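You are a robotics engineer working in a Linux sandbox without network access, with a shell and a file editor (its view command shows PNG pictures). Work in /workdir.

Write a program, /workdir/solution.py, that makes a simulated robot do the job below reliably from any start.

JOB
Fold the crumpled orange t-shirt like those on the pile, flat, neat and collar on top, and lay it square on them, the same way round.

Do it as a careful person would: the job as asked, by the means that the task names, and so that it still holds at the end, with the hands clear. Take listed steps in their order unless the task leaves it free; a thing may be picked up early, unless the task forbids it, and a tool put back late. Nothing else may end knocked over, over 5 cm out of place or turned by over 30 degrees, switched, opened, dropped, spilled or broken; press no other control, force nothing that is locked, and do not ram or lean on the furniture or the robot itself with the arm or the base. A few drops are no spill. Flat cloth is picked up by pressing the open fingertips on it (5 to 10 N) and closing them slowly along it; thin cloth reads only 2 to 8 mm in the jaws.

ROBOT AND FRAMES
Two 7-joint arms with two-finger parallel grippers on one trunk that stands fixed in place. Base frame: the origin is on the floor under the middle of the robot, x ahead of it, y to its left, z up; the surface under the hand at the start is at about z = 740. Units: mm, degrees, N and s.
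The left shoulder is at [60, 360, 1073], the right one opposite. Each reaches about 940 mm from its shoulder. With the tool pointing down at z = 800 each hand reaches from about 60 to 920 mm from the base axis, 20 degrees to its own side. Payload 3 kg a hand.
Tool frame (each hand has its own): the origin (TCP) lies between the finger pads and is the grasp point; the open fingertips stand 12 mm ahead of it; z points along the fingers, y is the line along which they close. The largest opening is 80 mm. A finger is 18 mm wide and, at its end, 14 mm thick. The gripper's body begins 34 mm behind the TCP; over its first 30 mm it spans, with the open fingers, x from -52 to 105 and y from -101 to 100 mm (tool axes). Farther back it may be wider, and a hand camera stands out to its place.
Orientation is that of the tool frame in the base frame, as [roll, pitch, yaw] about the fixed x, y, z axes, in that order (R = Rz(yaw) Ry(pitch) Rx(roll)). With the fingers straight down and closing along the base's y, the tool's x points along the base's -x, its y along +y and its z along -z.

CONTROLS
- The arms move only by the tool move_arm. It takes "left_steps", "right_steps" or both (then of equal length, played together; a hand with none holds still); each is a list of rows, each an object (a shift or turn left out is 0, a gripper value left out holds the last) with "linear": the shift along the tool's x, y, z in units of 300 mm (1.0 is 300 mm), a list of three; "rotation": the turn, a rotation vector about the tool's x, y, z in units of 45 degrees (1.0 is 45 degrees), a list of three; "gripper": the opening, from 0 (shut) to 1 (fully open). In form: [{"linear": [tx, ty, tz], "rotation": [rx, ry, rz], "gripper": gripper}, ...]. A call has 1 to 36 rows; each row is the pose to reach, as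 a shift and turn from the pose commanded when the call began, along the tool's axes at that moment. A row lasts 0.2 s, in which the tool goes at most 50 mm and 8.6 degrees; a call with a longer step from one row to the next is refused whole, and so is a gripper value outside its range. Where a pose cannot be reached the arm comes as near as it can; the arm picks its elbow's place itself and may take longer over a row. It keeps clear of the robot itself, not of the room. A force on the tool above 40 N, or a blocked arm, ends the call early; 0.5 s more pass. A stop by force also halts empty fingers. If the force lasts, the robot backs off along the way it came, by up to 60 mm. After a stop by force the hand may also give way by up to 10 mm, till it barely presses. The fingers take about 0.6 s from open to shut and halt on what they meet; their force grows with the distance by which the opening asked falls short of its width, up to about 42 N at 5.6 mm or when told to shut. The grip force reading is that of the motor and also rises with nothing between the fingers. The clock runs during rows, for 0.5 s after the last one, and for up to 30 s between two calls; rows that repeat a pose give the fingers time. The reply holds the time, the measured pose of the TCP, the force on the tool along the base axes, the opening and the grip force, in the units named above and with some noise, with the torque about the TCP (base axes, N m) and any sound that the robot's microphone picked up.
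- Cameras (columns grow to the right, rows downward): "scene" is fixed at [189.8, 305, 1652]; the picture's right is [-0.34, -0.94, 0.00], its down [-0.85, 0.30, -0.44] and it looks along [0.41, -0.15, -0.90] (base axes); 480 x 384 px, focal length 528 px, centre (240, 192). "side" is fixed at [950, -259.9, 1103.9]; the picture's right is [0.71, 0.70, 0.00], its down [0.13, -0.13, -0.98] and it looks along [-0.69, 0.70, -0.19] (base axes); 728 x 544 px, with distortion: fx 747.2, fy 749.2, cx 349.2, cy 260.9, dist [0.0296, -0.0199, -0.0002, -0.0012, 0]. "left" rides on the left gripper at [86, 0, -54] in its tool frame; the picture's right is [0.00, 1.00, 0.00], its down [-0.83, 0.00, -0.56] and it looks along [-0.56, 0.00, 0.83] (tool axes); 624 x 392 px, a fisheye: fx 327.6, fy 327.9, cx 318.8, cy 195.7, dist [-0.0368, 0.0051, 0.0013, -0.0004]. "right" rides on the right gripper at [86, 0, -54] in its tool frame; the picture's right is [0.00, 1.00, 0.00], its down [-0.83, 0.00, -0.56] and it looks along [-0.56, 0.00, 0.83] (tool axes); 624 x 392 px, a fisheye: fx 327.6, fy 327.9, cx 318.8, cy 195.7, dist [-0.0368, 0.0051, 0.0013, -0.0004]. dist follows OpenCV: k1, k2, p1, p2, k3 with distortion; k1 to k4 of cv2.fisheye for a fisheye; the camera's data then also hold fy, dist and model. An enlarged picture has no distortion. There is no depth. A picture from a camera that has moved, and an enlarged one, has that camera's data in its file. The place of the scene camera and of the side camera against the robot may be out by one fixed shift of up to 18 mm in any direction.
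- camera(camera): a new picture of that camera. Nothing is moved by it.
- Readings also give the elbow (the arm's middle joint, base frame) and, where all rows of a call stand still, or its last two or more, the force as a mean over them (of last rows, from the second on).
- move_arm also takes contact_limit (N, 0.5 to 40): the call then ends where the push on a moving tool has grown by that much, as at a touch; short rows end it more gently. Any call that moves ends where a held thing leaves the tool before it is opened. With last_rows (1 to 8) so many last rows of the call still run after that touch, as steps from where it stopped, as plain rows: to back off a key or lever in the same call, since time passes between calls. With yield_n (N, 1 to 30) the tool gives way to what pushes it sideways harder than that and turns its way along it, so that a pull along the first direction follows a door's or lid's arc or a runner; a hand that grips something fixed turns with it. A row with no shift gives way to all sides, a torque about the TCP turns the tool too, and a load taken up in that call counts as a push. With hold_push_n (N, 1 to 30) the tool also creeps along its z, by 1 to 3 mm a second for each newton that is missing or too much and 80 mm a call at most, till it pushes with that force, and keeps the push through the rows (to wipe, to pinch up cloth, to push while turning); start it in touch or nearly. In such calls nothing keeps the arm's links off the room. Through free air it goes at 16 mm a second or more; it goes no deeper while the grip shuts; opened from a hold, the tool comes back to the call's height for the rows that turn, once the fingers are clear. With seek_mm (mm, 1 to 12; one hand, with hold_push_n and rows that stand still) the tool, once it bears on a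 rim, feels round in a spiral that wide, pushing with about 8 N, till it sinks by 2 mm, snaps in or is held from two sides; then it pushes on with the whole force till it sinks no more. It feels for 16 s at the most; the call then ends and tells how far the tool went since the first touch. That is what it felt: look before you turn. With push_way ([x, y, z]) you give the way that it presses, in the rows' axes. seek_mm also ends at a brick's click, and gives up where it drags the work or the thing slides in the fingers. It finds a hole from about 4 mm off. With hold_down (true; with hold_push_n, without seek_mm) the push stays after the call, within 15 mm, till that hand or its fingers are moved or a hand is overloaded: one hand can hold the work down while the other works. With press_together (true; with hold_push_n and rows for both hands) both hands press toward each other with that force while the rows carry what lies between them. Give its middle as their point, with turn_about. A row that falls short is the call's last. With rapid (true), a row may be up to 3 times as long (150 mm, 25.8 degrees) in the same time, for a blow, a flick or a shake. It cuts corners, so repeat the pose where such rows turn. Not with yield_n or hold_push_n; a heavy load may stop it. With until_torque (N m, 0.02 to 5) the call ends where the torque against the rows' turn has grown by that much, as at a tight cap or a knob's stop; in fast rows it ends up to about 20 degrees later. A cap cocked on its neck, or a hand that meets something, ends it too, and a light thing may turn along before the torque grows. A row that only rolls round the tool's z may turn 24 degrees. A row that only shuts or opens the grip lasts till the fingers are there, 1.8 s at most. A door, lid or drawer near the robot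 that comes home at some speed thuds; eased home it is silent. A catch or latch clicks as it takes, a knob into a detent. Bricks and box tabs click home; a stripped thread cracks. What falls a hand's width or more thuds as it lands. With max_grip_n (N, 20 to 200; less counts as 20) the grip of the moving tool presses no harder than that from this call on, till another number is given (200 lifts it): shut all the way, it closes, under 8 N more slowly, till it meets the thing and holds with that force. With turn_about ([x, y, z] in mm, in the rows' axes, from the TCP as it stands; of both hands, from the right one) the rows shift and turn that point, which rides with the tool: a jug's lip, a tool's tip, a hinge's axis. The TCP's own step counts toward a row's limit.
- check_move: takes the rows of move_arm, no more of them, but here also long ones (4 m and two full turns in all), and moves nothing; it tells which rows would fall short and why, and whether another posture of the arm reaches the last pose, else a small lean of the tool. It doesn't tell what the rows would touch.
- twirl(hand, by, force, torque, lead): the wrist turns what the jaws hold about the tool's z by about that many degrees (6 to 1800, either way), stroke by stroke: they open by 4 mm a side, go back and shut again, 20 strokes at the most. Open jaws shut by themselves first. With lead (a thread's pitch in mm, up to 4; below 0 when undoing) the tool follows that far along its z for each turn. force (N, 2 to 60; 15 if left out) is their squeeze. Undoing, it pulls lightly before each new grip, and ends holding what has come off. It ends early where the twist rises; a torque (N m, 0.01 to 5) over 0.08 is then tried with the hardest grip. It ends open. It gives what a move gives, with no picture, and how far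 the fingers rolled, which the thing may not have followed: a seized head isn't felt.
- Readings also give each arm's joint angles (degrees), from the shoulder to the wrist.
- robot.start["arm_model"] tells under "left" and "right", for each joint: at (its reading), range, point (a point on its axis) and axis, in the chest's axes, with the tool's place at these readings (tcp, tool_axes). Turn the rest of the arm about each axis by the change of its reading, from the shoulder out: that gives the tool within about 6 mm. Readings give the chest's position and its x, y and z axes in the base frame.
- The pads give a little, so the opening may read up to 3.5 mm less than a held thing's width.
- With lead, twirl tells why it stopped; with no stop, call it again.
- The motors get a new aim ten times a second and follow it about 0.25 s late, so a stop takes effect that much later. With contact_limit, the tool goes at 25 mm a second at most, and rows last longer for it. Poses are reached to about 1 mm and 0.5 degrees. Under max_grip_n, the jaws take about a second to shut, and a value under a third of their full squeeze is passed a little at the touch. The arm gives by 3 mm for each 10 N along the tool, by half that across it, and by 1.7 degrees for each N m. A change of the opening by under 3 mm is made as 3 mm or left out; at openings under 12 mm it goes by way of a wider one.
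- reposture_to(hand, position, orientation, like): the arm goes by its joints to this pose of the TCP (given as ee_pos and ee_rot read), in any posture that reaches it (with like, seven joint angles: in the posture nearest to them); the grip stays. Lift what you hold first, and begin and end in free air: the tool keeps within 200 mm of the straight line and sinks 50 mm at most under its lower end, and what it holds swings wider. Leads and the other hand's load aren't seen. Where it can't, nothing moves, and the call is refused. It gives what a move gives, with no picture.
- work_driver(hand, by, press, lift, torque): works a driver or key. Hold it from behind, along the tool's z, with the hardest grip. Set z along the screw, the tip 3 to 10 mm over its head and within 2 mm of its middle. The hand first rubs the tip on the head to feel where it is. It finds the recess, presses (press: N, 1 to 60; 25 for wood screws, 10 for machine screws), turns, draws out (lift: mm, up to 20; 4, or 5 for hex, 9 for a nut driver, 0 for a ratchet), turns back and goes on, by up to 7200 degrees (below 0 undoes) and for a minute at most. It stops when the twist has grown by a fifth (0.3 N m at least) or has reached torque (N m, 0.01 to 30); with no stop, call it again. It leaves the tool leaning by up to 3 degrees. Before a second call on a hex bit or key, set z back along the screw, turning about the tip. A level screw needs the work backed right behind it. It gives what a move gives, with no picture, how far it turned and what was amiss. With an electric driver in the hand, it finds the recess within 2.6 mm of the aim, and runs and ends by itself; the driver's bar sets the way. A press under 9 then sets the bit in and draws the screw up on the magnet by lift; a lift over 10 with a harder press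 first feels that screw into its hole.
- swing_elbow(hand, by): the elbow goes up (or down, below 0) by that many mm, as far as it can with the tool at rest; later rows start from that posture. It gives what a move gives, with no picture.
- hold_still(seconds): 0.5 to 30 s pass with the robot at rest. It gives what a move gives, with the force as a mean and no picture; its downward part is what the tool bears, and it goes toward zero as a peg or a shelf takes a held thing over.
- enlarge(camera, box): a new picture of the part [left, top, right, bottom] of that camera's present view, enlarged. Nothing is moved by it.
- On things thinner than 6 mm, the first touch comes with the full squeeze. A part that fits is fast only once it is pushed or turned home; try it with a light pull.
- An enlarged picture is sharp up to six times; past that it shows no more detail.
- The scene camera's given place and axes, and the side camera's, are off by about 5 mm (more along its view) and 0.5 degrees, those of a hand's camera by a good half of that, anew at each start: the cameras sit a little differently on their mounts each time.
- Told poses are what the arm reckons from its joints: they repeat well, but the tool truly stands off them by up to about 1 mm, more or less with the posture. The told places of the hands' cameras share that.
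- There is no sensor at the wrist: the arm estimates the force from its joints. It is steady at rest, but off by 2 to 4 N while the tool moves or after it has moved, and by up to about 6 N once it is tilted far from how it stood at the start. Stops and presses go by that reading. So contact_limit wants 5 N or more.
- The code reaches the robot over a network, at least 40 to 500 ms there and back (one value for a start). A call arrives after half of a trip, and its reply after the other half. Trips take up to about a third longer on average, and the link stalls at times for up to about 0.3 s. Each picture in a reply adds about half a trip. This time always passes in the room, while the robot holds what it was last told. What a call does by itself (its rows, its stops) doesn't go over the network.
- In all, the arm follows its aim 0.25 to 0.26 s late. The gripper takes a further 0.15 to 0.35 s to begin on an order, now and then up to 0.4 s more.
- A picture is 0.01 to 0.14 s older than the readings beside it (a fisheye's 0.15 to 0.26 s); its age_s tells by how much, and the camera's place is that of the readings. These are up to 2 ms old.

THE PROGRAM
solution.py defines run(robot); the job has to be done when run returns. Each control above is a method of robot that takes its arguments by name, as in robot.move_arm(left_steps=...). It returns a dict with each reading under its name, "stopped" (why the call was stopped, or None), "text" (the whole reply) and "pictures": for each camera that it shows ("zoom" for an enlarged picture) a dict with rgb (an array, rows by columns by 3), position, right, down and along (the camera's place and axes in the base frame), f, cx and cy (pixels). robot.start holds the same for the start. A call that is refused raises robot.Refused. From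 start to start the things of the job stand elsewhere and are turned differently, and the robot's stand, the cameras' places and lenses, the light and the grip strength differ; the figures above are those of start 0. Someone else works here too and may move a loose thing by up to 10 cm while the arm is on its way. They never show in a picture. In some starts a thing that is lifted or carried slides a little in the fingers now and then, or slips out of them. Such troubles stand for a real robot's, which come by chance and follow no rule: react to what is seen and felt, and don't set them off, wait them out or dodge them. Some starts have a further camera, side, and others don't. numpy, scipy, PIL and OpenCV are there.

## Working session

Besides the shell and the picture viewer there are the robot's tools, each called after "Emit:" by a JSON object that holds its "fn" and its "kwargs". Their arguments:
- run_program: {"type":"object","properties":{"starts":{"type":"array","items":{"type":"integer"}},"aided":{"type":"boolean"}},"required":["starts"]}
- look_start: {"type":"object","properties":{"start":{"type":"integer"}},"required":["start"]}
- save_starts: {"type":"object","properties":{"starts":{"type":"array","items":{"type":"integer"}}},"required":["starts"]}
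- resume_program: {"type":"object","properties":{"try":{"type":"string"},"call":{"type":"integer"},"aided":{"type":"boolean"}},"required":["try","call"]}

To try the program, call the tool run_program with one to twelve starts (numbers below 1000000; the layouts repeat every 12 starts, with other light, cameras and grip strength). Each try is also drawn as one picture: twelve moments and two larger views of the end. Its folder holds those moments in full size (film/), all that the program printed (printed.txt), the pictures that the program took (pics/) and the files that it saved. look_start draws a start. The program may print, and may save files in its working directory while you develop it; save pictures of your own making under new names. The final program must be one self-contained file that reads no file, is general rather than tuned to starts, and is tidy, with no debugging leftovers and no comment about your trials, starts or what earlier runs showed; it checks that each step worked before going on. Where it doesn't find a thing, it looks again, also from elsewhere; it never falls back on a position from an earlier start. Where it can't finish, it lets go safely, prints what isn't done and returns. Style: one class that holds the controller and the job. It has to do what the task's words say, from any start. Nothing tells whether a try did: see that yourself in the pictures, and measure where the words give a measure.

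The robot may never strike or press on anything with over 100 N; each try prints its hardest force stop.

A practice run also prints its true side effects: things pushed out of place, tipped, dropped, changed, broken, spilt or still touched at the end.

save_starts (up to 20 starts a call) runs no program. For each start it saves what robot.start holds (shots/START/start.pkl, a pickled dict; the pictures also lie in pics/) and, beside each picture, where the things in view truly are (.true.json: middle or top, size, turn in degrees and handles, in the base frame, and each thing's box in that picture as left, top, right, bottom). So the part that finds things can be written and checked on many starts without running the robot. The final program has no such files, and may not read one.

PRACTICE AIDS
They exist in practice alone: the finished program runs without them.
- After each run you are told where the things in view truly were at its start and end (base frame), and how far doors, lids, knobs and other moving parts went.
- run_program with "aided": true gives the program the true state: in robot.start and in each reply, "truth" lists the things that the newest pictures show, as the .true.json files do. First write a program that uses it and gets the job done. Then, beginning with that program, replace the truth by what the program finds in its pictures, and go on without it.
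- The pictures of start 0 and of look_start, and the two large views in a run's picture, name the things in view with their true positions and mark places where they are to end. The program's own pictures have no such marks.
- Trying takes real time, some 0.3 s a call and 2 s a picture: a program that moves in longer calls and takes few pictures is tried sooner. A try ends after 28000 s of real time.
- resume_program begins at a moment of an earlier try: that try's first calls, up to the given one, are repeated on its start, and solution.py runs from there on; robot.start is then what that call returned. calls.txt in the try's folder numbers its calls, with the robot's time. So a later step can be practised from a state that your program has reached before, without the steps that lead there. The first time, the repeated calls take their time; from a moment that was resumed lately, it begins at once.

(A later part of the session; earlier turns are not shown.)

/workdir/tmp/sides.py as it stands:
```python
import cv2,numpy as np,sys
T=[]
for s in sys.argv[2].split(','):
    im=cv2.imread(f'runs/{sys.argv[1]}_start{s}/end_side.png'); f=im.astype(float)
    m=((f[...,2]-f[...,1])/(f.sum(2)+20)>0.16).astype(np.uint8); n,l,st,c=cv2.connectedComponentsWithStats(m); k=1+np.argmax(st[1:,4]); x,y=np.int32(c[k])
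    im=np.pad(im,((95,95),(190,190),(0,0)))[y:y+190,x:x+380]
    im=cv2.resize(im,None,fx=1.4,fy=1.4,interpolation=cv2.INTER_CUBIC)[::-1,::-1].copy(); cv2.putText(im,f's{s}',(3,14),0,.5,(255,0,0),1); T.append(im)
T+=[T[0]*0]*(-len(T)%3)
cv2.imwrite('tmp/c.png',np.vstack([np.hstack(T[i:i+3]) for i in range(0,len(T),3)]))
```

```bash
cd /workdir && sed -n 520,860p main.py
```

```text
            return 1 - grid / np.maximum(cv2.morphologyEx(grid, cv2.MORPH_CLOSE, disc(radius)), 0.01)
        tint = (colour[..., 0] - colour[..., 2]) / (colour.sum(axis=2) + 20)
        ink = (np.minimum(dip(colour[..., 0], 0.8, 14), dip(tint, 1.2, 20)) > 0.13) & (cv2.erode(mask.astype(np.uint8), disc(14)) > 0)
        ink, middle, marks = points_of(ink), points_of(mask).mean(axis=0), np.arange(-400.0, 401.0, CELL)
        best = 110.0, None
        for angle in np.arange(-90.0, 90.0, 1.5) if len(ink) > best[0] else ():
            frame = Frame(middle, angle)
            counts = np.histogram2d(*frame.of(ink), [marks, marks])[0].astype(np.float32)
            # The roots favour marks that are spread over the whole band, as a wrinkle's shadow is not.
            part = np.sqrt(np.abs(cv2.boxFilter(counts, -1, (17, 5), normalize=False)))
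            score = sum(np.roll(part, (i, j), (0, 1)) for i in (-5, 0, 5) for j in (-25, -8, 8, 25)) ** 2 / 12
            i, j = np.unravel_index(score.argmax(), score.shape)
            if score[i, j] > best[0]:
                best = score[i, j], Frame(frame.at(marks[i] + CELL / 2, marks[j] + CELL / 2), angle)
        return best[1]

    @staticmethod
    def tips(mask):
        """The pointed ends of an outline, most prominent first."""
        outline, middle = outline_of(mask), points_of(mask).mean(axis=0)
        kernel = disc(70).astype(np.float32)
        around = cv2.filter2D(mask.astype(np.float32), -1, kernel / kernel.sum())
        score = np.linalg.norm(outline - middle, axis=1) - 400 * sample(around, outline)
        found = []
        while len(found) < 4 and np.isfinite(score.max()):
            found.append(outline[np.argmax(score)])
            score[np.linalg.norm(outline - found[-1], axis=1) < 200] = -np.inf
        return found

    @staticmethod
    def inward(mask, tip, radius=50):
        cloth = points_of(mask)
        return heading(cloth[np.linalg.norm(cloth - tip, axis=1) < radius].mean(axis=0) - tip)

    @staticmethod
    def edge(mask, frame, s, side):
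        """For each s, the outermost w of the cloth on that side (+1 or -1)."""
        w = side * np.arange(450.0, -450.0, -1.0)
        inside = sample(mask, frame.at(np.asarray(s, float)[:, None], w[None, :]))
        return np.where(inside.any(axis=1), w[inside.argmax(axis=1)], np.nan)

    @staticmethod
    def end(mask, frame, w, side):
        """For each w, the outermost s of the cloth at that end (+1 or -1)."""
        s = side * np.arange(900.0, -900.0, -1.0)
        inside = sample(mask, frame.at(s[None, :], np.asarray(w, float)[:, None]))
        return np.where(inside.any(axis=1), s[inside.argmax(axis=1)], np.nan)

    @staticmethod
    def known(measure):
        if not np.all(np.isfinite(measure)):
            raise Setback("an edge of the shirt is missing")
        return measure

    def side(self, mask, frame, s, side):
        """The w of the cloth's edge on that side, around s."""
        return self.known(middling(self.edge(mask, frame, s + np.arange(-24.0, 25.0, 6.0), side)))

    @staticmethod
    def straight(s, w):
        s, w = s[np.isfinite(w)], w[np.isfinite(w)]
        if len(s) < 5:
            raise Setback("an edge of the shirt is missing")
        i, j = np.triu_indices(len(s), len(s) // 3)
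        slope = np.median((w[j] - w[i]) / (s[j] - s[i]))
        return slope, np.median(w - slope * s)

    @staticmethod
    def well_inside(mask, point, margin):
        """The nearest point that has cloth all around it."""
        inner = points_of(cv2.erode(mask.astype(np.uint8), disc(margin)) > 0)
        if not len(inner):
            raise Setback("too little of the shirt is in view")
        return inner[np.argmin(np.linalg.norm(inner - point, axis=1))]

    def chest_frame(self, mask, toward=90.0, flank_weight=1.0):
        """The frame at the collar of a shirt that lies about that way, and how well collar and right flank fit its outline."""
        depth = sum(cv2.distanceTransform(side.astype(np.uint8), cv2.DIST_L2, 5) for side in (mask, ~mask)) * CELL - CELL / 2
        nearness = 1 / (1 + (depth / 6) ** 2)
        parts = dotted(COLLAR, 6), dotted(FLANK, 14)
        rough = Frame((0, 0), toward)
        s, w = rough.of(outline_of(mask))
        origins = rough.at(*np.meshgrid(s.max() + np.arange(-50, 30, 2), np.arange(w.min(), w.max(), 4))).reshape(-1, 2)
        best = (0.0,)
        for angle in toward + np.arange(-24.0, 25.0, 1.5):
            fits = [sample(nearness, origins[:, None] + Frame((0, 0), angle).at(*part.T)).mean(axis=1) for part in parts]
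            score = fits[0] + flank_weight * fits[1]
            i = np.argmax(score)
            if score[i] > best[0]:
                best = score[i], Frame(origins[i], angle), fits[0][i], fits[1][i]
        self.note("chest", best[1].origin, best[1].angle, 100 * best[2], 100 * best[3])
        return best[1:]

    def hem_frame(self, mask):
        """The frame at the far corner of the hem, how much of that corner is missing, and the hem's slant."""
        outline = outline_of(mask)
        frame = Frame(outline[np.argmax(outline @ unit(-50))], 90.0)
        for _ in range(2):
            s, w = np.arange(30.0, 300.0, 10.0), np.arange(40.0, 220.0, 10.0)
            side, hem = self.straight(s, self.edge(mask, frame, s, -1)), self.straight(w, self.end(mask, frame, w, -1))
            frame = Frame(frame.at(np.polyval(hem, side[1]), side[1]), frame.angle + np.degrees(np.arctan(side[0])))
        missing = np.linalg.norm(outline - frame.origin, axis=1).min()
        self.note("hem", frame.origin, frame.angle, missing, np.degrees(hem[0]))
        return frame, missing, np.degrees(hem[0])

    @staticmethod
    def sleeve_tip(mask, chest):
        outline = outline_of(mask & (MAP_Y > chest.origin[1] - 330))
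        return outline[np.argmax(outline @ unit(chest.angle - 80))]

    def packet_frame(self, mask):
        """The frame, length and width of the folded shirt, from the middle of its right end."""
        frame, size = self.rectangle(mask, 90.0)
        for _ in range(2):
            s = np.arange(40 - size[0] / 2, size[0] / 2 - 80, 10.0)
            near, far = (self.straight(s, self.edge(mask, frame, s, side)) for side in (1, -1))
            frame = Frame(frame.at(0, (near[1] + far[1]) / 2), frame.angle + np.degrees((near[0] + far[0]) / 2))
        w = np.arange(-100.0, 101.0, 10.0)
        first, last = self.known((middling(self.end(mask, frame, w, -1)), np.fmax.reduce(self.end(mask, frame, w, 1))))
        self.note("packet", frame.at(first, 0), frame.angle, last - first, near[1] - far[1], np.degrees(near[0] - far[0]))
        return Frame(frame.at(first, 0), frame.angle), last - first, near[1] - far[1]

    # ---------------------------------------------------------------- the job

    def pile_side(self):
        return self.pile.origin[1] + self.pile_size[1] / 2

    def choose_workplace(self):
        """Where the middle of the hem is to lie: beside the pile, on the table and in reach of both hands."""
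        x = max(self.near_edge + 150, 530.0)
        easy, utmost = (352 - np.sqrt(reach ** 2 - (x + 60) ** 2) for reach in (790, 875))
        y = min(max(easy, self.pile_side() + 90), max(utmost, self.left_edge - LENGTH - 20))
        x_most = 60 + np.sqrt(818 ** 2 - min(y + 25 + 360, 818) ** 2) - 215
        self.work = np.array([max(self.near_edge + 150, min(x_most, x)), y])
        self.note("work", self.work)

    def tip_grip(self, hand, mask, tip, depth):
        inward = self.inward(mask, tip)
        return place(tip + depth * unit(inward), 0, nearest_turn(inward, FACING[hand], 180.0))

    def hem_grips(self, mask):
        """The grips at the two most pointed ends, if one straight edge as long as the hem joins them."""
        right, left = sorted(self.tips(mask)[:2], key=lambda tip: tip[1])
        bow = np.linalg.norm(np.linspace(right, left, 12)[:, None] - outline_of(mask), axis=2).min(axis=1).max()
        self.note("tips", np.linalg.norm(left - right), bow)
        if 370 < np.linalg.norm(left - right) < 520 and bow < 75 and left[1] - right[1] > 200:
            return {"left": self.tip_grip("left", mask, left, 25), "right": self.tip_grip("right", mask, right, 22)}
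        return None

    def shake_out(self, mask):
        """Spread the shirt by the corners of its hem."""
        self.pinch(self.hem_grips(mask), 36, 40, 6)
        span = min(np.linalg.norm(self.aim["left"][:2] - self.aim["right"][:2]) + 5, 420)
        self.turn_crosswise(self.draw_out(span, LENGTH - 15, 340), 0.0)

    def take_tip(self, mask):
        """Begin anew from the most pointed end that is in reach."""
        grips = [(hand, self.tip_grip(hand, mask, tip, 25)) for tip in self.tips(mask) for hand in HANDS[::-1]]
        self.pinch(dict([next((grip for grip in grips if self.seated(*grip) is not None), grips[0])]), 40, 50, 7)
        self.open_out()

    def open_out(self):
        """Find the lowest end of the shirt that one hand holds, and spread it between both ends or leave that end out to be taken.

        From lowest end to lowest end, the hold changes between a corner of the hem and the opposite sleeve or shoulder.
        """
        self.face_down, self.flips, self.on_pile = False, 0, False
        hand, = self.holding
        length = self.hang_up(hand)
        if hand == "left" or length < LENGTH - 10 or self.hold_failed or self.pile_home is not None:
            self.put_down(hand, length)
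            return
        spot = self.aim[hand][:2]
        self.trail(hand, length, (340, spot[1] - 90))
        self.untwist(hand, self.aim[hand])
        mask = self.shirt_in(self.look({"left": spot + [0, 120]}))
        outline = outline_of(mask)
        self.hold_failed = True
        self.pinch({"left": self.tip_grip("left", mask, outline[np.argmax(outline @ (spot - self.aim[hand][:2]))], 28)}, PINCH, 50, 7)
        self.turn_crosswise(self.draw_out(min(length, 750) - 55, 2 * HALF_WIDTH, max(self.near_edge - 30, 340)), 52.0)

    def hang_up(self, hand):
        """Let the shirt hang from one hand where both can reach, and measure its length with the other hand's camera."""
        other, toward = ("left", -60.0) if hand == "right" else ("right", 60.0)
        y = max(self.pile_side() + 140, 0)
        view = Frame((min(self.farthest_x(each, y, HIGHEST) for each in HANDS) - 10, y), toward)
        self.rise([hand], 450)
        self.travel({other: place(view.at(-400, 0), 170, toward, 50 * unit(toward))}, 80)
        self.untwist(hand, self.aim[hand])
        self.carry({hand: [place(view.origin, HIGHEST, FACING[hand])]}, 40, ease=6)
        self.state = self.robot.hold_still(seconds=1.0)
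        across, height = np.meshgrid(np.arange(-150.0, 150.0, CELL), np.arange(330.0, 0.0, -CELL))
        colour, weight = self.seen_at(self.robot.camera(camera=other)["pictures"][other], *view.at(0, across).transpose(2, 0, 1), TABLE_Z + height)
        parts = cv2.connectedComponents((self.orange(colour) & (weight > 0)).astype(np.uint8))[1]
        hanging = np.isin(parts, np.flatnonzero(np.bincount(parts[0])[1:] > 15) + 1)
        length = HIGHEST - height[hanging].min(initial=height.max())
        self.note("hands")
        self.note("length", length)
        return length

    def trail(self, hand, length, end):
        """Lower the hanging shirt while drawing it toward `end`, so that its lowest part lies stretched out."""
        start = self.aim[hand][:2]
        way = np.asarray(end) - start
        self.carry({hand: [place(start + along * way, min(length + 20, HIGHEST) - down * np.linalg.norm(way), FACING[hand])
                           for along, down in ((0, 0), (0.1, 0.1), (0.55, 0.35), (1, 0.72))]}, 36, ease=3)

    def put_down(self, hand, length):
        heap = self.near_edge + 160, min(self.aim[hand][1] + 230, self.left_edge - 160)
        self.trail(hand, length, heap)
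        self.carry({hand: [place(heap, 120, FACING[hand])]}, 36, ease=2)
        self.let_go([hand])

    def draw_out(self, span, length, end):
        """Lift the shirt, which hangs that long, and draw it out toward the robot; the right hand keeps its hold. Gives its y."""
        y = np.clip(200.0, self.pile_side() + 390, self.left_edge - span / 2 - 55)
        ys = {"left": y + span / 2, "right": y - span / 2}
        far = min(self.farthest_x(hand, ys[hand], length + 45) for hand in HANDS) - 20

        def way(hand, *stations):
            return [place((x, ys[hand]), length + up, FACING[hand]) for x, up in stations]
        self.carry({hand: [self.shifted(hand, up=100), *way(hand, (far - 160, -55), (far - 60, 45), (far, 35))] for hand in HANDS}, ease=6)
        self.note("snap")
        self.carry({hand: way(hand, (far - 30, -20), (far - 230, -125), (end, -345)) for hand in HANDS}, ease=3)
        self.let_go(["left"])
        self.carry({"right": [self.shifted("right", (-20, -70), -50)]})
        return y

    def turn_crosswise(self, y, toward):
        """With the hem in the right hand, take the shoulder on that side as well, and lay the shirt along the table's edge."""
        colour = self.look({"left": (630, y - 20)})
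        mask = self.shirt_in(colour)
        self.face_down, self.flips = self.print_frame(colour, mask) is None, 0
        chest, collar_fit, _ = self.chest_frame(mask, toward, toward / 100)
        if collar_fit < 0.62:
            raise Setback("the collar does not show")
        spot = self.well_inside(mask, chest.at(-62, -146), 28)
        self.note("shoulder", spot, chest.of(spot), self.face_down)
        self.pinch({"left": place(spot, 0, toward)}, WIDE_PINCH)
        self.turn_over(LENGTH + chest.of(spot)[0], 440.0, 90, max(self.work[1] - 45, self.pile_side() + 100), (-155, -240))

    def turn_over(self, span, hem_drop, left_yaw, hem_y, ends):
        """Lift the shirt by shoulder and hem till it hangs, and draw it toward the robot, to `ends` from the workplace's x."""
        ys, yaws = {"right": hem_y + 15, "left": hem_y + 15 + span}, {"left": left_yaw, "right": 90}
        drops = {"left": 380.0, "right": hem_drop}
        # The farther the shirt is dragged, the flatter it lies.
        touch = min(self.farthest_x("left", ys["left"] - 50, 500) - 85, self.farthest_x("right", ys["right"], hem_drop + 60) - 50, self.work[0] + 310)
        # The sleeve lands trailing toward the hem. The hem's corner lands before the rest of the lower edge, or it is turned under.
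        landing = {"left": [(90, -60, SLEEVE + 60), (150, -65, SLEEVE + 35), (110, -50, SLEEVE - 5), (15, 0, 24), (-35, 0, -8)],
                   "right": [(50, -60, SLEEVE + 30), (60, -65, 100), (40, -50, 60), (-5, 0, -3), (-55, 0, -30)]}
        ways = {}
        for hand, end in zip(HANDS, ends):
            home = max(self.work[0] + end, SHOULDER[hand][0] + np.sqrt(max(290 ** 2 - (ys[hand] - SHOULDER[hand][1]) ** 2, 0)))
            stations = [(touch + x, y, drops[hand] + height) for x, y, height in landing[hand]]
            stations += [(touch + along * (home - touch), 0, up * drops[hand]) for along, up in ((0.31, 0.81), (0.7, 0.47), (0.94, 0.17))]
            stations += [(home, 0, 24), (max(home, 2 * self.near_edge - home), 0, 16)]
            ways[hand] = [place((min(x, self.farthest_x(hand, ys[hand] + y, height) - 5), ys[hand] + y), height, yaws[hand]) for x, y, height in stations]
        self.carry({hand: [self.shifted(hand, up=60), raised((self.aim[hand] + way[0]) / 2, 130), *way[:2]] for hand, way in ways.items()}, 40, ease=6)
        self.note("touch", touch - self.work[0], span)
        self.carry({hand: way[2:] for hand, way in ways.items()}, 32, ease=2)
        self.let_go(HANDS, (-25, 0))
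        self.face_down = not self.face_down

    def fold_near_side(self, mask):
        """Pinch the ends of the far crease and turn the shirt over: that side then lies folded, next to the robot."""
        self.flips, self.smoothed = self.flips + 1, False
        chest, _, _ = self.chest_frame(mask)
        hem, _, _ = self.hem_frame(mask)
        fingers = np.array([-1, 0, 1]) * (WIDE_PINCH / 2 + 4)
        shoulder = max(-152.0, self.side(mask, chest, -80, -1) + 12)
        flap = 12.0 if shoulder > -152 else HALF_WIDTH - 146
        top = self.known(np.fmin.reduce(self.end(mask, chest, fingers[int(flap < 30):] + shoulder, 1))) - 14
        bottom = self.known(np.fmax.reduce(self.end(mask, hem, fingers[int(flap < 30):] + flap, -1))) + 22
        spots = {"left": chest.at(top, shoulder), "right": hem.at(bottom, flap)}
        line = spots["left"] - spots["right"]
        self.note("spots", spots["left"], spots["right"], np.linalg.norm(line))
        self.pinch({hand: place(spots[hand], 0, heading(line) + turn) for hand, turn in (("left", -180), ("right", 0))}, WIDE_PINCH, least=3.3)
        self.turn_over(LENGTH + top - bottom + 30, 362.0, -90, self.work[1], (-160, -160) if self.face_down else (-122, -127))

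    @staticmethod
    def arc(crease, way, length, height):
        """The poses that carry an edge over the crease's pose, along the unit vector `way`."""
        return [crease + [*way * length * along, height + length * up, 0, 0, 0]
                for along, up in ((-0.75, 0.45), (-0.4, 0.72), (0, 0.82), (0.45, 0.68), (0.8, 0.35), (1, 0))]

    def lay_flaw(self, mask):
        """How far the shirt with one side folded is from its due shape; up to 1 is good."""
        chest, collar_fit, flank_fit = self.chest_frame(mask)
        hem, missing, slant = self.hem_frame(mask)
        flaws = [(1 - collar_fit) / 0.3, (1 - flank_fit) / 0.55, abs(self.side(mask, chest, -90, 1) - WIDTH_AT_CHEST / 2) / 11,
                 abs(self.side(mask, hem, 70, 1) - HALF_WIDTH - WIDTH_AT_HEM / 2) / 18, missing / 14, abs(slant) / 5,
                 self.sleeve_pleat(mask, chest) / 30]
        self.note("lay flaws", np.array(flaws))
        return max(flaws)

    def sleeve_pleat(self, mask, chest):
        return SLEEVE_TIP + chest.of(self.sleeve_tip(mask, chest))[1]

    def smooth_sleeve(self, mask):
        """Draw the far sleeve out to where it lies on a flat shirt."""
        self.smoothed = True
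        chest, _, _ = self.chest_frame(mask)
        tip, due = self.sleeve_tip(mask, chest), chest.at(-172, 36 - SLEEVE_TIP)
        self.note("sleeve", chest.angle, chest.of(tip), due)
        self.pinch({"left": place(tip + [-6, 16] @ chest.axes, 0, chest.angle - 132)})
        self.carry({"left": [self.shifted("left", up=10), self.shifted("left", due - self.aim["left"][:2], 16)]}, 16)
        self.let_go(["left"], -30 * chest.axes[1])

    def fold_far_side(self, mask):
        """Take the far sleeve and the far corner of the hem, and lay them over the back."""
        chest, _, _ = self.chest_frame(mask)
        hem, _, _ = self.hem_frame(mask)
        # The crease is aimed wide by what its rounding takes up.
        at_chest = 0.7 * self.side(mask, chest, -90, 1) - 0.85 * WIDTH_AT_CHEST - 5
        ends = [chest.at(-600, self.side(mask, chest, -600, 1) - WIDTH_AT_HEM - 14), chest.at(-90, at_chest)]
        crease = Frame(ends[1], heading(ends[1] - ends[0]))
        edges = {"left": self.sleeve_tip(mask, chest) - 6 * crease.axes[0], "right": hem.at(22, 0)}
        bites = {"left": 38, "right": 30}
        pleats = {"left": np.clip(self.sleeve_pleat(mask, chest), 0, 30), "right": 0}
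        self.note("spots", *crease.of(edges["left"]), *crease.of(edges["right"]), pleats["left"])
        # The sleeve stays flat only if the fingers close across its upper seam.
        self.pinch({hand: place(edges[hand] + (bites[hand] - PINCH / 2) * crease.axes[1], 0, crease.angle + turn)
                    for hand, turn in (("left", -132), ("right", 0))})
        ways = {}
        for hand in HANDS:
            s, w = crease.of(edges[hand]) - [0, pleats[hand]]
            ways[hand] = np.array(self.arc(place(crease.at(s, 0), 0, 0), crease.axes[1], -w - bites[hand] - 2, 13))
            # A grip that is askew to the crease is mirrored by the fold.
            yaw = self.aim[hand][3]
            ways[hand][:, 3] = np.linspace(yaw, 2 * nearest_turn(crease.angle, yaw, 180.0) - yaw, len(ways[hand]))
        self.carry(ways, 28, ease=2)
        self.note("snap")
        self.let_go(HANDS, 45 * crease.axes[1])

    @staticmethod
    def abreast(frame, hand, s, w, height, tilt=0.0):
        """The pose of a hand at the folded shirt's end, tilted along s; one behind the other, the hands lean apart."""
        stretch, aloft = np.linalg.norm(frame.at(s, -abs(w)) - SHOULDER["left"][:2]), np.interp(height, [20, 90], [0, 1])
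        if hand == "left":
            low, high = np.interp(stretch, [510, 590], [14, 0]), np.interp(stretch, [700, 780], [20, 0])
        else:
```

```bash
cd /workdir && sed -n 860,1171p main.py
```

```text
        else:
            low, high = -15, np.interp(stretch, [700, 780, 830], [-8, -15, -27])
        lean = tilt * frame.axes[0] + (low + aloft * (high - low)) * frame.axes[0, 1] * frame.axes[1]
        return place(frame.at(s, w), height, frame.angle - (90 if hand == "right" else 270), lean)

    def corners(self, mask, frame, end):
        """Where each hand takes that end (+1 or -1) of the folded shirt, as (s, w) on its edge."""
        rough = self.known(middling(self.end(mask, frame, np.arange(-100.0, 101.0, 10.0), end)))
        found = {}
        for hand, side in (("left", -1), ("right", 1)):
            w = self.side(mask, frame, rough - end * 47, side) - side * INSET
            found[hand] = np.array([self.known(middling(self.end(mask, frame, w + np.arange(-8.0, 9.0, 4.0), end))), w])
        self.note("corners", *found.values())
        return found

    def strip_flaw(self, mask):
        """How far the shirt with both sides folded is from its due shape; up to 1 is good."""
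        frame, length, _ = self.packet_frame(mask)
        chest, collar_fit, _ = self.chest_frame(mask)
        s = np.linspace(40, length - 48, 12)
        due = np.interp(s, [75, length - 90], [WIDTH_AT_HEM, WIDTH_AT_CHEST]) / 2
        bulge = self.known(np.array([side * self.edge(mask, frame, s, side) - due for side in (1, -1)]))
        flaws = [(1 - collar_fit) / 0.35, abs(frame.of(chest.origin)[1]) / 18, bulge.max() / 14, -bulge.min() / 19]
        self.note("strip flaws", np.array(flaws), np.int32(bulge).tolist())
        return max(flaws)

    def fold_in_half(self, mask):
        """Draw the strip along till both hands will reach its shoulders, and lay the hem on them."""
        frame, _, _ = self.packet_frame(mask)
        hem, shoulders = self.corners(mask, frame, -1), self.corners(mask, frame, 1)
        self.pinch({hand: self.abreast(frame, hand, s + HEM_BITE / 2 - 5, w, 0) for hand, (s, w) in hem.items()}, HEM_BITE + 10, 22, 6, 3.3, 0.5)
        askew = {hand: self.aim[hand][3] - self.abreast(frame, hand, 0, 0, 0)[3] for hand in HANDS}
        # Held square, the hem draws the strip straight.
        hem = {hand: (np.mean([s for s, _ in hem.values()]), frame.of(self.aim[hand][:2])[1]) for hand in HANDS}
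        s, w = shoulders["right"]
        draw = next((draw for draw in range(15, 500, 5) if self.seated("right", self.abreast(frame, "right", s - draw - 8, w, 8, -7), 0) is not None), 500)
        pile = frame.of(self.pile.at(0, self.pile_size[1] / 2))[0]
        draw = min(draw, s - pile - 345)
        # Near the pile the hem is drawn upward, so that it stays clear of it.
        height = np.interp(pile - hem["right"][0] + draw, [-80, 0, 100, 260], [50, 100, 150, 230])
        sag = np.interp(height, [50, 110, 150, 230], [4, 14, 32, 66])
        drawn = {hand: self.abreast(frame, hand, s + HEM_BITE + sag - draw, w, height) + [0, 0, 0, askew[hand], 0, 0] for hand, (s, w) in hem.items()}
        self.note("draw", draw, height, self.reaching("left", drawn["left"])[1])
        self.carry({hand: [(self.aim[hand] + drawn[hand]) / 2 + [*frame.axes[0] * (sag + draw / 2) / 2, 0.35 * height, 0, 0, 0], drawn[hand]] for hand in HANDS}, 25, ease=2)
        self.note("snap")
        length = np.mean([shoulders[hand][0] - hem[hand][0] for hand in HANDS]) / 2 - HEM_BITE - 12
        ways = {hand: np.array(self.arc(self.abreast(frame, hand, s + HEM_BITE + length - draw, w, 0), frame.axes[0], length, 20)[:4]) for hand, (s, w) in hem.items()}
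        for hand, way in ways.items():
            way[:, 3] += askew[hand] * np.array([0.7, 0.3, 0, -0.4])
        self.carry({hand: way[int(height > 140):] for hand, way in ways.items()}, 28, ease=2)
        s, w = frame.of_map()
        window = (np.abs(s - shoulders["right"][0] + draw) < 110) & (np.abs(w) < 220)
        shoulders = self.corners(self.shirt_in(self.glance(HANDS, 6.0) * window[..., None]), frame, 1)
        aside = np.mean([shoulders[hand][1] - 1.04 * hem[hand][1] for hand in HANDS])
        self.carry({hand: [self.abreast(frame, hand, s - HEM_BITE - short, 1.04 * hem[hand][1] + aside, height) - [0, 0, 0, askew[hand], 0, 0]
                           for short, height in ((55, 110), (10, 40), (2, 19))] for hand, (s, _) in shoulders.items()}, 25, ease=2)
        self.note("snap")
        self.let_go(HANDS, 48 * frame.axes[0])

    def push_pile(self, aside, most_lean):
        """Push the pile to the left (or, below 0, to the right) with both fingertips on its lowest shirt."""
        side = np.sign(aside)
        reach = self.pile_size[1] / 2 + 15

        def pose(push, height, lean):
            return place(self.pile.at(10, side * (push - reach)), height, self.pile.angle + 89, lean * self.pile.axes[1])
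        # On the way back the lean keeps the gripper's body off the shirt that has been laid on top.
        leans = range(-most_lean if side < 0 else 0, 0)
        lean = next((lean for lean in leans if np.allclose(self.reaching("right", pose(-35, 6, lean))[0], pose(-35, 6, lean))), 0)
        height = 4.5 + most_lean / 10
        self.travel({"right": pose(-30, 150, lean)}, 80)
        self.carry({"right": [pose(-25, height, lean)]}, 30, ease=2)
        self.move({"right": [pose(abs(aside), height, lean)]}, 14, ease=3)
        self.note("snap")
        self.pile = Frame(self.pile.at(0, self.pile.of(self.aim["right"][:2])[1] + side * reach), self.pile.angle)
        back = -35 * side * self.pile.axes[1]
        self.move({"right": [self.shifted("right", back, 8), self.shifted("right", 1.4 * back, 150)]}, 30)

    def bring_pile(self, goal):
        for most_lean in (30, 20, 20, 30, 20, 12):
            if abs(self.pile.of(goal)[1]) > 20:
                self.push_pile(self.pile.of(goal)[1], most_lean)
                self.look_at_pile(9.0)
                self.find_pile()
        if abs(self.pile.of(goal)[1]) > 35:
            raise Setback("the pile does not slide to its place")

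    def return_pile(self):
        if self.pile_home is not None:
            self.bring_pile(self.pile_home)
            self.pile_home = None

    def fetch_pile(self, mask):
        """Slide the pile toward the folded shirt till the left hand reaches its far corner, and look at both."""
        self.look_at_pile(9.0)
        self.find_pile()
        if self.pile_home is None:
            self.pile_home = self.pile.origin
        room = self.pile.of(outline_of(mask))[1].min() - self.pile_size[1] / 2 - 30
        need = next((aside for aside in range(0, 900, 5) if np.linalg.norm(self.pile.at(PRINT_AT + PRINT_TO_GRIP, 118 + aside) - SHOULDER["left"][:2]) < 812), room)
        self.note("aside", need, room)
        self.bring_pile(self.pile.at(0, max(min(room, need), 0)))
        return self.shirt_in(self.merged(9.0))

    def lift_packet(self, mask):
        """Scoop up shoulders and hem together and begin to lift them; gives the frame, the hanging length and each hand's w."""
        frame, _, _ = self.packet_frame(mask)
        corners = self.corners(mask, frame, 1)
        self.pinch({hand: self.abreast(frame, hand, s - PACKET_BITE / 2 + 5, w, 0, -4) for hand, (s, w) in corners.items()}, PACKET_BITE + 10, 36, 6, 3.0, 0.5)
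        grips = dict(self.aim)
        askew = {hand: np.array([0, 0, 0, grips[hand][3] - self.abreast(frame, hand, 0, 0, 0)[3], 0, 0]) for hand in HANDS}
        hang = np.mean([s for s, _ in corners.values()]) - PACKET_BITE
        frame = Frame(frame.at(0, np.mean([frame.of(grip[:2])[1] for grip in grips.values()])), frame.angle)
        ws = {hand: 1.02 * frame.of(grip[:2])[1] for hand, grip in grips.items()}
        rising = {hand: self.abreast(frame, hand, hang - 5, w, 50) + askew[hand] for hand, w in ws.items()}
        self.carry({hand: [rising[hand], self.abreast(frame, hand, 0.85 * hang, w, 0.4 * hang)] for hand, w in ws.items()}, 32, ease=2)
        self.note("hands")
        if max(self.orange_share(hand, frame.at(0.85 * hang + 55, 0.76 * w), 12, 4.0) for hand, w in ws.items()) > 0.4:
            self.carry({hand: [rising[hand], raised(grips[hand], 10)] for hand in HANDS}, 25, ease=2)
            self.let_go(HANDS, PACKET_BITE * frame.axes[0])
            raise Setback("a shoulder stayed on the table")
        return frame, hang, ws, askew

    def recheck_pile(self):
        """With the shirt hanging over it, see whether the pile is still where it was."""
        ahead = MAP_X - self.aim["right"][0]
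        window = (np.abs(ahead) > 100) & (np.abs(MAP_Y - self.pile.origin[1]) < 280) & (MAP_Y > self.right_edge)
        for part in blobs(self.orange(self.glance(HANDS, 35.0)) & window, 15000)[:1]:
            frame, _ = self.rectangle(part, 0.0)
            frame = Frame(frame.origin, nearest_turn(frame.angle, self.pile.angle, 90.0))
            s, w = frame.of(outline_of(part))
            now = Frame(frame.at(np.sign(ahead[part].mean()) * (s.max() - self.pile_size[0] / 2), 0), frame.angle)
            self.note("recheck", now.origin - self.pile.origin, now.angle - self.pile.angle, np.ptp(w))
            if abs(np.ptp(w) - self.pile_size[1]) < 25 and np.linalg.norm(now.origin - self.pile.origin) > 20:
                self.pile_home = self.pile_home + now.origin - self.pile.origin
                self.pile = now

    def top_frame(self):
        """The frame on the pile in which the hands stand abreast: s runs from the collar to the fold."""
        return Frame(self.pile.at(0, 2), self.pile.angle + 180)

    def hang_straight(self, frame, hang, ws):
        """Raise one hand and lower the other till the shirt hangs straight; gives the length that hangs from each."""
        hangs = dict.fromkeys(HANDS, hang)
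        for _ in range(3):
            self.state = self.robot.hold_still(seconds=0.5)
            ends = {}
            for hand, w in ws.items():
                cloth = self.orange(self.glance([hand], HANGING)) & (self.pile.of_map()[1] > self.pile_size[1] / 2 + 15)
                ends[hand] = self.known(np.fmax.reduce(np.sign(w) * self.edge(cloth, frame, np.arange(-40, 41, 4), np.sign(w))))
            aside = (ends["right"] - ends["left"]) / 2
            self.note("hanging", ends, hangs)
            if sum(ends.values()) > 340 or abs(aside) > 60:
                raise Setback("the folded shirt has fallen open")
            if abs(aside) < 4:
                break
            hangs = {hand: hang + np.clip(hangs[hand] - hang - aside * w / hang, -22, 22) for hand, w in ws.items()}
            self.carry({hand: [self.abreast(frame, hand, 0, w, HANGING + hangs[hand])] for hand, w in ws.items()}, 4, ease=3)
        return hangs

    def lay_on_pile(self, mask):
        """Lift the folded shirt till it hangs, set its fold at the pile's near edge and lay it forward."""
        frame, hang, ws, askew = self.lift_packet(self.fetch_pile(mask))
        top = self.top_frame()
        x, y = frame.at(0.2 * hang, 0)
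        beside = 560, max(y, self.pile_side() + 205), top.angle
        turning = [Frame((x, y), angle) for x, y, angle in np.linspace((x, y, frame.angle), beside, 6)]
        self.carry({hand: [self.abreast(frame, hand, 0.6 * hang, w, 0.68 * hang),
                           *[self.abreast(turned, hand, 0, w, HANGING + hang) for turned in turning]] for hand, w in ws.items()}, 32, ease=4)
        self.note("hands")
        hangs = self.hang_straight(turning[-1], hang, ws)
        if not -25 < self.twist("right") < 40:
            self.twist_right_arm(10)
        self.carry({hand: [self.abreast(top, hand, top.origin[0] - 510, w, PILE_HEIGHT + hangs[hand] + 50)] for hand, w in ws.items()}, 32, ease=4)
        # A twisted upper arm and tilted hands keep the right elbow from backing out to the side.
        for _ in range(3):
            if not 16 < self.twist("right") < 45:
                self.twist_right_arm(40)
        self.note("snap")
        self.on_pile = True
        self.recheck_pile()
        top, touch = self.top_frame(), hang - 5 - LANDING
        self.carry({hand: [self.abreast(top, hand, touch, w, PILE_HEIGHT + hangs[hand] + 45, 25)] for hand, w in ws.items()}, 25, ease=4)
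        stations = (0, 1.1), (0.02, 0.98), (0.22, 0.875), (0.54, 0.64), (0.77, 0.41), (0.94, 0.19), (1, 0.07)
        self.carry({hand: [self.abreast(top, hand, touch - along * (hangs[hand] - 5), w, PILE_HEIGHT + up * hangs[hand], 25 * (1 - along))
                           - along * askew[hand] for along, up in stations] for hand, w in ws.items()}, 25, ease=2)
        self.note("snap")
        self.let_go(HANDS, -(PACKET_BITE + 5) * top.axes[0])

    def inspect(self):
        """Look at the shirt on the pile; gives the frame of its print, or None, and the sides on which it juts out."""
        colour = self.look_at_pile(50.0)
        found = [mask for mask in blobs(self.orange(colour)) if sample(mask, self.pile.origin)]
        if not found:
            raise Setback("the pile is not in view")
        self.note("map", colour, found[0])
        logo = self.print_frame(colour, found[0])
        s, w = self.pile.of(outline_of(found[0]))
        extent = {"collar": s.max(), "fold": -s.min(), "left": w.max(), "right": -w.min()}
        self.note("print")
        self.note("inspect", logo and self.pile.of(logo.origin), logo and logo.angle - self.pile.angle, np.array(list(extent.values())) + [6, 0, 0, 0],
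                  "front", self.end(found[0], self.pile, [125, 110, 76, 0, -76, -110, -125], 1) + 6, "back", self.end(found[0], self.pile, [110, 0, -110], -1),
                  "left", self.edge(found[0], self.pile, [-150, 0, 120], 1), "right", self.edge(found[0], self.pile, [-150, 0, 120], -1))
        return logo, [side for side in extent if extent[side] > MOST_EXTENT[side]]

    def draw_out_chest(self, logo):
        """Pinch the chest behind the shoulders and draw it forward over the hem, which stays behind."""
        top, ws = self.top_frame(), {"left": -110, "right": 110}
        start, goal = self.pile.of(logo.origin)[0] + PRINT_TO_GRIP, PRINT_AT + PRINT_TO_GRIP - 13
        skew = np.radians(logo.angle - self.pile.angle) / 2
        self.middle = self.pile.at(-150, 0)
        # The front finger stays put, so that it does not sweep the hem into the grip.
        self.pinch({hand: self.abreast(top, hand, -start - skew * w, w, PILE_HEIGHT) for hand, w in ws.items()}, 40, 36, 5, 2.0, -1)
        self.carry({hand: [self.abreast(top, hand, -np.interp(along, [0, 1], [start + 16 + skew * w, goal]), 1.02 * w, PILE_HEIGHT + height)
                           for along, height in ((0.05, 38), (0.88, 38), (1, 12))] for hand, w in ws.items()}, 16, ease=2)
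        self.note("hands")
        self.let_go(HANDS, -20 * top.axes[0])

    def square_up(self):
        """Bring the shirt on the pile to its length; tells whether it then lies square."""
        logo, jutting = self.inspect()
        for _ in range(2):
            if logo is not None and self.pile.of(logo.origin)[0] < PRINT_AT - 28:
                self.draw_out_chest(logo)
                logo, jutting = self.inspect()
        return (logo is not None and not jutting and abs(logo.angle - self.pile.angle) < 10
                and np.abs(self.pile.of(logo.origin) - [PRINT_AT, 0]).max() < 28)

    def take_off_pile(self):
        print("Trying again: the shirt does not lie square on the pile")
        self.on_pile, self.middle = False, self.pile.at(-100, 0)
        self.pinch({"right": place(self.pile.at(20, 0), PILE_HEIGHT, FACING["right"])}, WIDE_PINCH, 50, 7)
        self.open_out()

    def next_step(self, mask):
        """The step that the shirt's outline calls for."""
        frame, (length, width) = self.rectangle(mask, 90.0)
        crosswise = abs(frame.angle - 90) < 25
        folded = crosswise and self.face_down and width < 335 and area_of(mask) > 0.82 * length * width
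        if folded and 300 < length < 420:
            return self.lay_on_pile
        if not (crosswise and 590 < length < 760 and area_of(mask) > 150000 and self.flips <= MOST_FLIPS):
            return self.shake_out if self.hem_grips(mask) else self.take_tip
        leeway = 0.8 + 0.2 * self.flips
        if folded and self.strip_flaw(mask) < leeway:
            return self.fold_in_half
        if not folded and self.face_down and self.flips:
            if not self.smoothed and 28 < self.sleeve_pleat(mask, self.chest_frame(mask)[0]) < 95:
                return self.smooth_sleeve
            if self.lay_flaw(mask) < leeway:
                return self.fold_far_side
        return self.fold_near_side

    def loosen(self):
        """After a setback, a hand that has not lifted the cloth lets go, and of two that have, the left."""
        loose = {hand for hand in self.holding if self.aim[hand][2] < TABLE_Z + 45 + 50 * self.on_pile}
        if loose or len(self.holding) == 2:
            self.let_go(loose or ["left"])

    def advance(self, setbacks):
        """Look and take one step, after so many setbacks in a row; tells whether the shirt is done."""
        self.loosen()
        if self.holding:
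            self.note("STEP", "open_out", self.flips, self.face_down)
            self.open_out()
        elif self.on_pile:
            if setbacks < 3 and self.square_up():
                return True
            self.take_off_pile()
        else:
            if self.pile_home is None:
                self.choose_workplace()
            mask = self.look_at_work(min(30 * setbacks, 120) * unit(135 * setbacks))
            step = self.next_step(mask) if setbacks < 3 else self.take_tip
            self.note("STEP", step.__name__, self.flips, self.face_down)
            if step == self.lay_on_pile or self.pile_home is None:
                step(mask)
            else:
                self.return_pile()
        return False

    def fold(self):
        setbacks = 0
        while setbacks < MOST_SETBACKS and self.state["time"] < MOST_SECONDS:
            try:
                if self.advance(setbacks):
                    return
                setbacks = 0
            except (Setback, self.robot.Refused) as trouble:
                print("Trying again:", trouble)
                self.note("SETBACK", trouble)
                setbacks += 1
        raise Setback("the shirt is not folded neatly on the pile")

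    def empty_hands(self):
        self.loosen()
        for hand in list(self.holding):
            self.put_down(hand, self.hang_up(hand))
        self.rise(HANDS, 240)

    def run(self):
        for steps in ((self.survey, self.fold), (self.empty_hands,), (self.return_pile,)):
            try:
                for step in steps:
                    step()
            except (Setback, self.robot.Refused) as trouble:
                print("Not done:", trouble)
        self.note("end")


def run(robot):
    ShirtFolder(robot).run()
```

```bash
cd /workdir && python tmp/sides.py 035 0,2,4,6 && python tmp/endtab.py 035 0,1,2,3,4,5,6,7,8,9,10 | cut -c1-260 | head -40; ls runs/035_start2 | head -60
```

```text
== s 0
  packet [475.1 109.5] 94.1 336.0 282.1 -1.1
  corners [ 315. -112.] [323. 109.]
   grip [8.3, 8.3] ['l[562,390,761]', 'r[350,375,762]']
   held [7.7, 8.2]
   inspect [-104.7  -13. ] 1.1 [175. 209. 147. 149.]  hem [[59, 90], [56, -36]] cor [[72, -127], [91, 144], [-207, 141], [-204, -144]] neck [6, -12] 831.0
   grip [8.2, 3.1] ['l[513,15,799]', 'r[516,-203,802]']
   held [6.6, 3.1]
   inspect [ 10.3 -11. ] -2.1 [189. 175. 149. 153.]  hem [[85, 88], [83, -37]] cor [[142, -133], [165, 118], [-162, 141], [-173, -141]] neck [156, -12] 822.0
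== s 1
  packet [510.7  43. ] 89.6 348.0 276.0 1.0
  corners [ 332. -108.] [327. 109.]
   grip [6.6, 7.3] ['l[624,318,760]', 'r[399,322,761]']
   held [4.5, 7.0]
== s 2
  packet [552.9  29.5] 91.7 345.0 286.9 0.9
  corners [ 332. -113.] [324. 115.]
   grip [7.8, 9.2] ['l[663,323,760]', 'r[431,308,761]']
   held [7.4, 8.9]
   inspect [-115.4  -12.2] 4.5 [178.  230.7 142.6 151.9]  hem [[91, 69], [60, -48]] cor [[90, -134], [91, 143], [-230, 131], [-203, -151]] neck [56, -2] 814.0
   grip [4.1, 3.3] ['l[547,-183,803]', 'r[557,-403,800]']
   held [4.1, 3.0]
   inspect [17.7 -7.2] 0.5 [183.9 183.6 144.4 148. ]  hem [[97, 66], [84, -36]] cor [[154, -126], [154, 132], [-173, 140], [-156, -139]] neck [160, 5] 825.0
== s 3
  packet [547.9  35.1] 88.0 338.0 286.9 2.3
  corners [ 322. -113.] [316. 116.]
   grip [8.4, 7.4] ['l[675,315,761]', 'r[436,315,761]']
   held [6.0, 6.7]
   inspect [-128.    -7.1] 2.0 [176. 226. 148. 146.]  hem [[25, 63], [71, -51]] cor [[87, -122], [99, 128], [-218, 141], [-212, -142]] neck [39, -12] 823.0
   grip [5.5, 4.1] ['l[639,-48,800]', 'r[642,-265,802]']
   held [3.1, 4.1]
   inspect [23.1 -6. ] -3.0 [192. 174. 150. 146.]  hem [[86, 51], [84, -53]] cor [[159, -133], [165, 127], [-169, 145], [-162, -131]] neck [159, -17] 824.0
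== s 4
  packet [559.8   5. ] 91.0 353.0 288.1 2.3
  corners [ 325. -116.] [332. 113.]
   grip [9.0, 8.4] ['l[677,284,763]', 'r[446,286,761]']
   held [7.6, 7.8]
   inspect [-94.  -13.3] 2.4 [177.6 212.  143.4 155.4]  hem [[98, 85], [73, -52]] cor [[101, -124], [110, 132], [-216, 133], [-217, -141]] neck [76, 8] 825.0
   grip [2.7, 4.0] ['l[673,-61,802]', 'r[683,-282,799]']
   held [2.7, 3.6]
calls.txt
end_side.png
film
film.png
full.txt
hands08_1.png
hands08_2.png
hands09_1.png
log.txt
map01.png
map02.png
map03.png
map04.png
map05.png
map06.png
map07.png
map08.png
map09.png
map10.png
pics
printed.txt
snap01_1.png
snap04_1.png
snap05_1.png
snap06_1.png
snap07_1.png
snap08_1.png
snap08_2.png
snap10_1.png
snap10_2.png
solution.py
```

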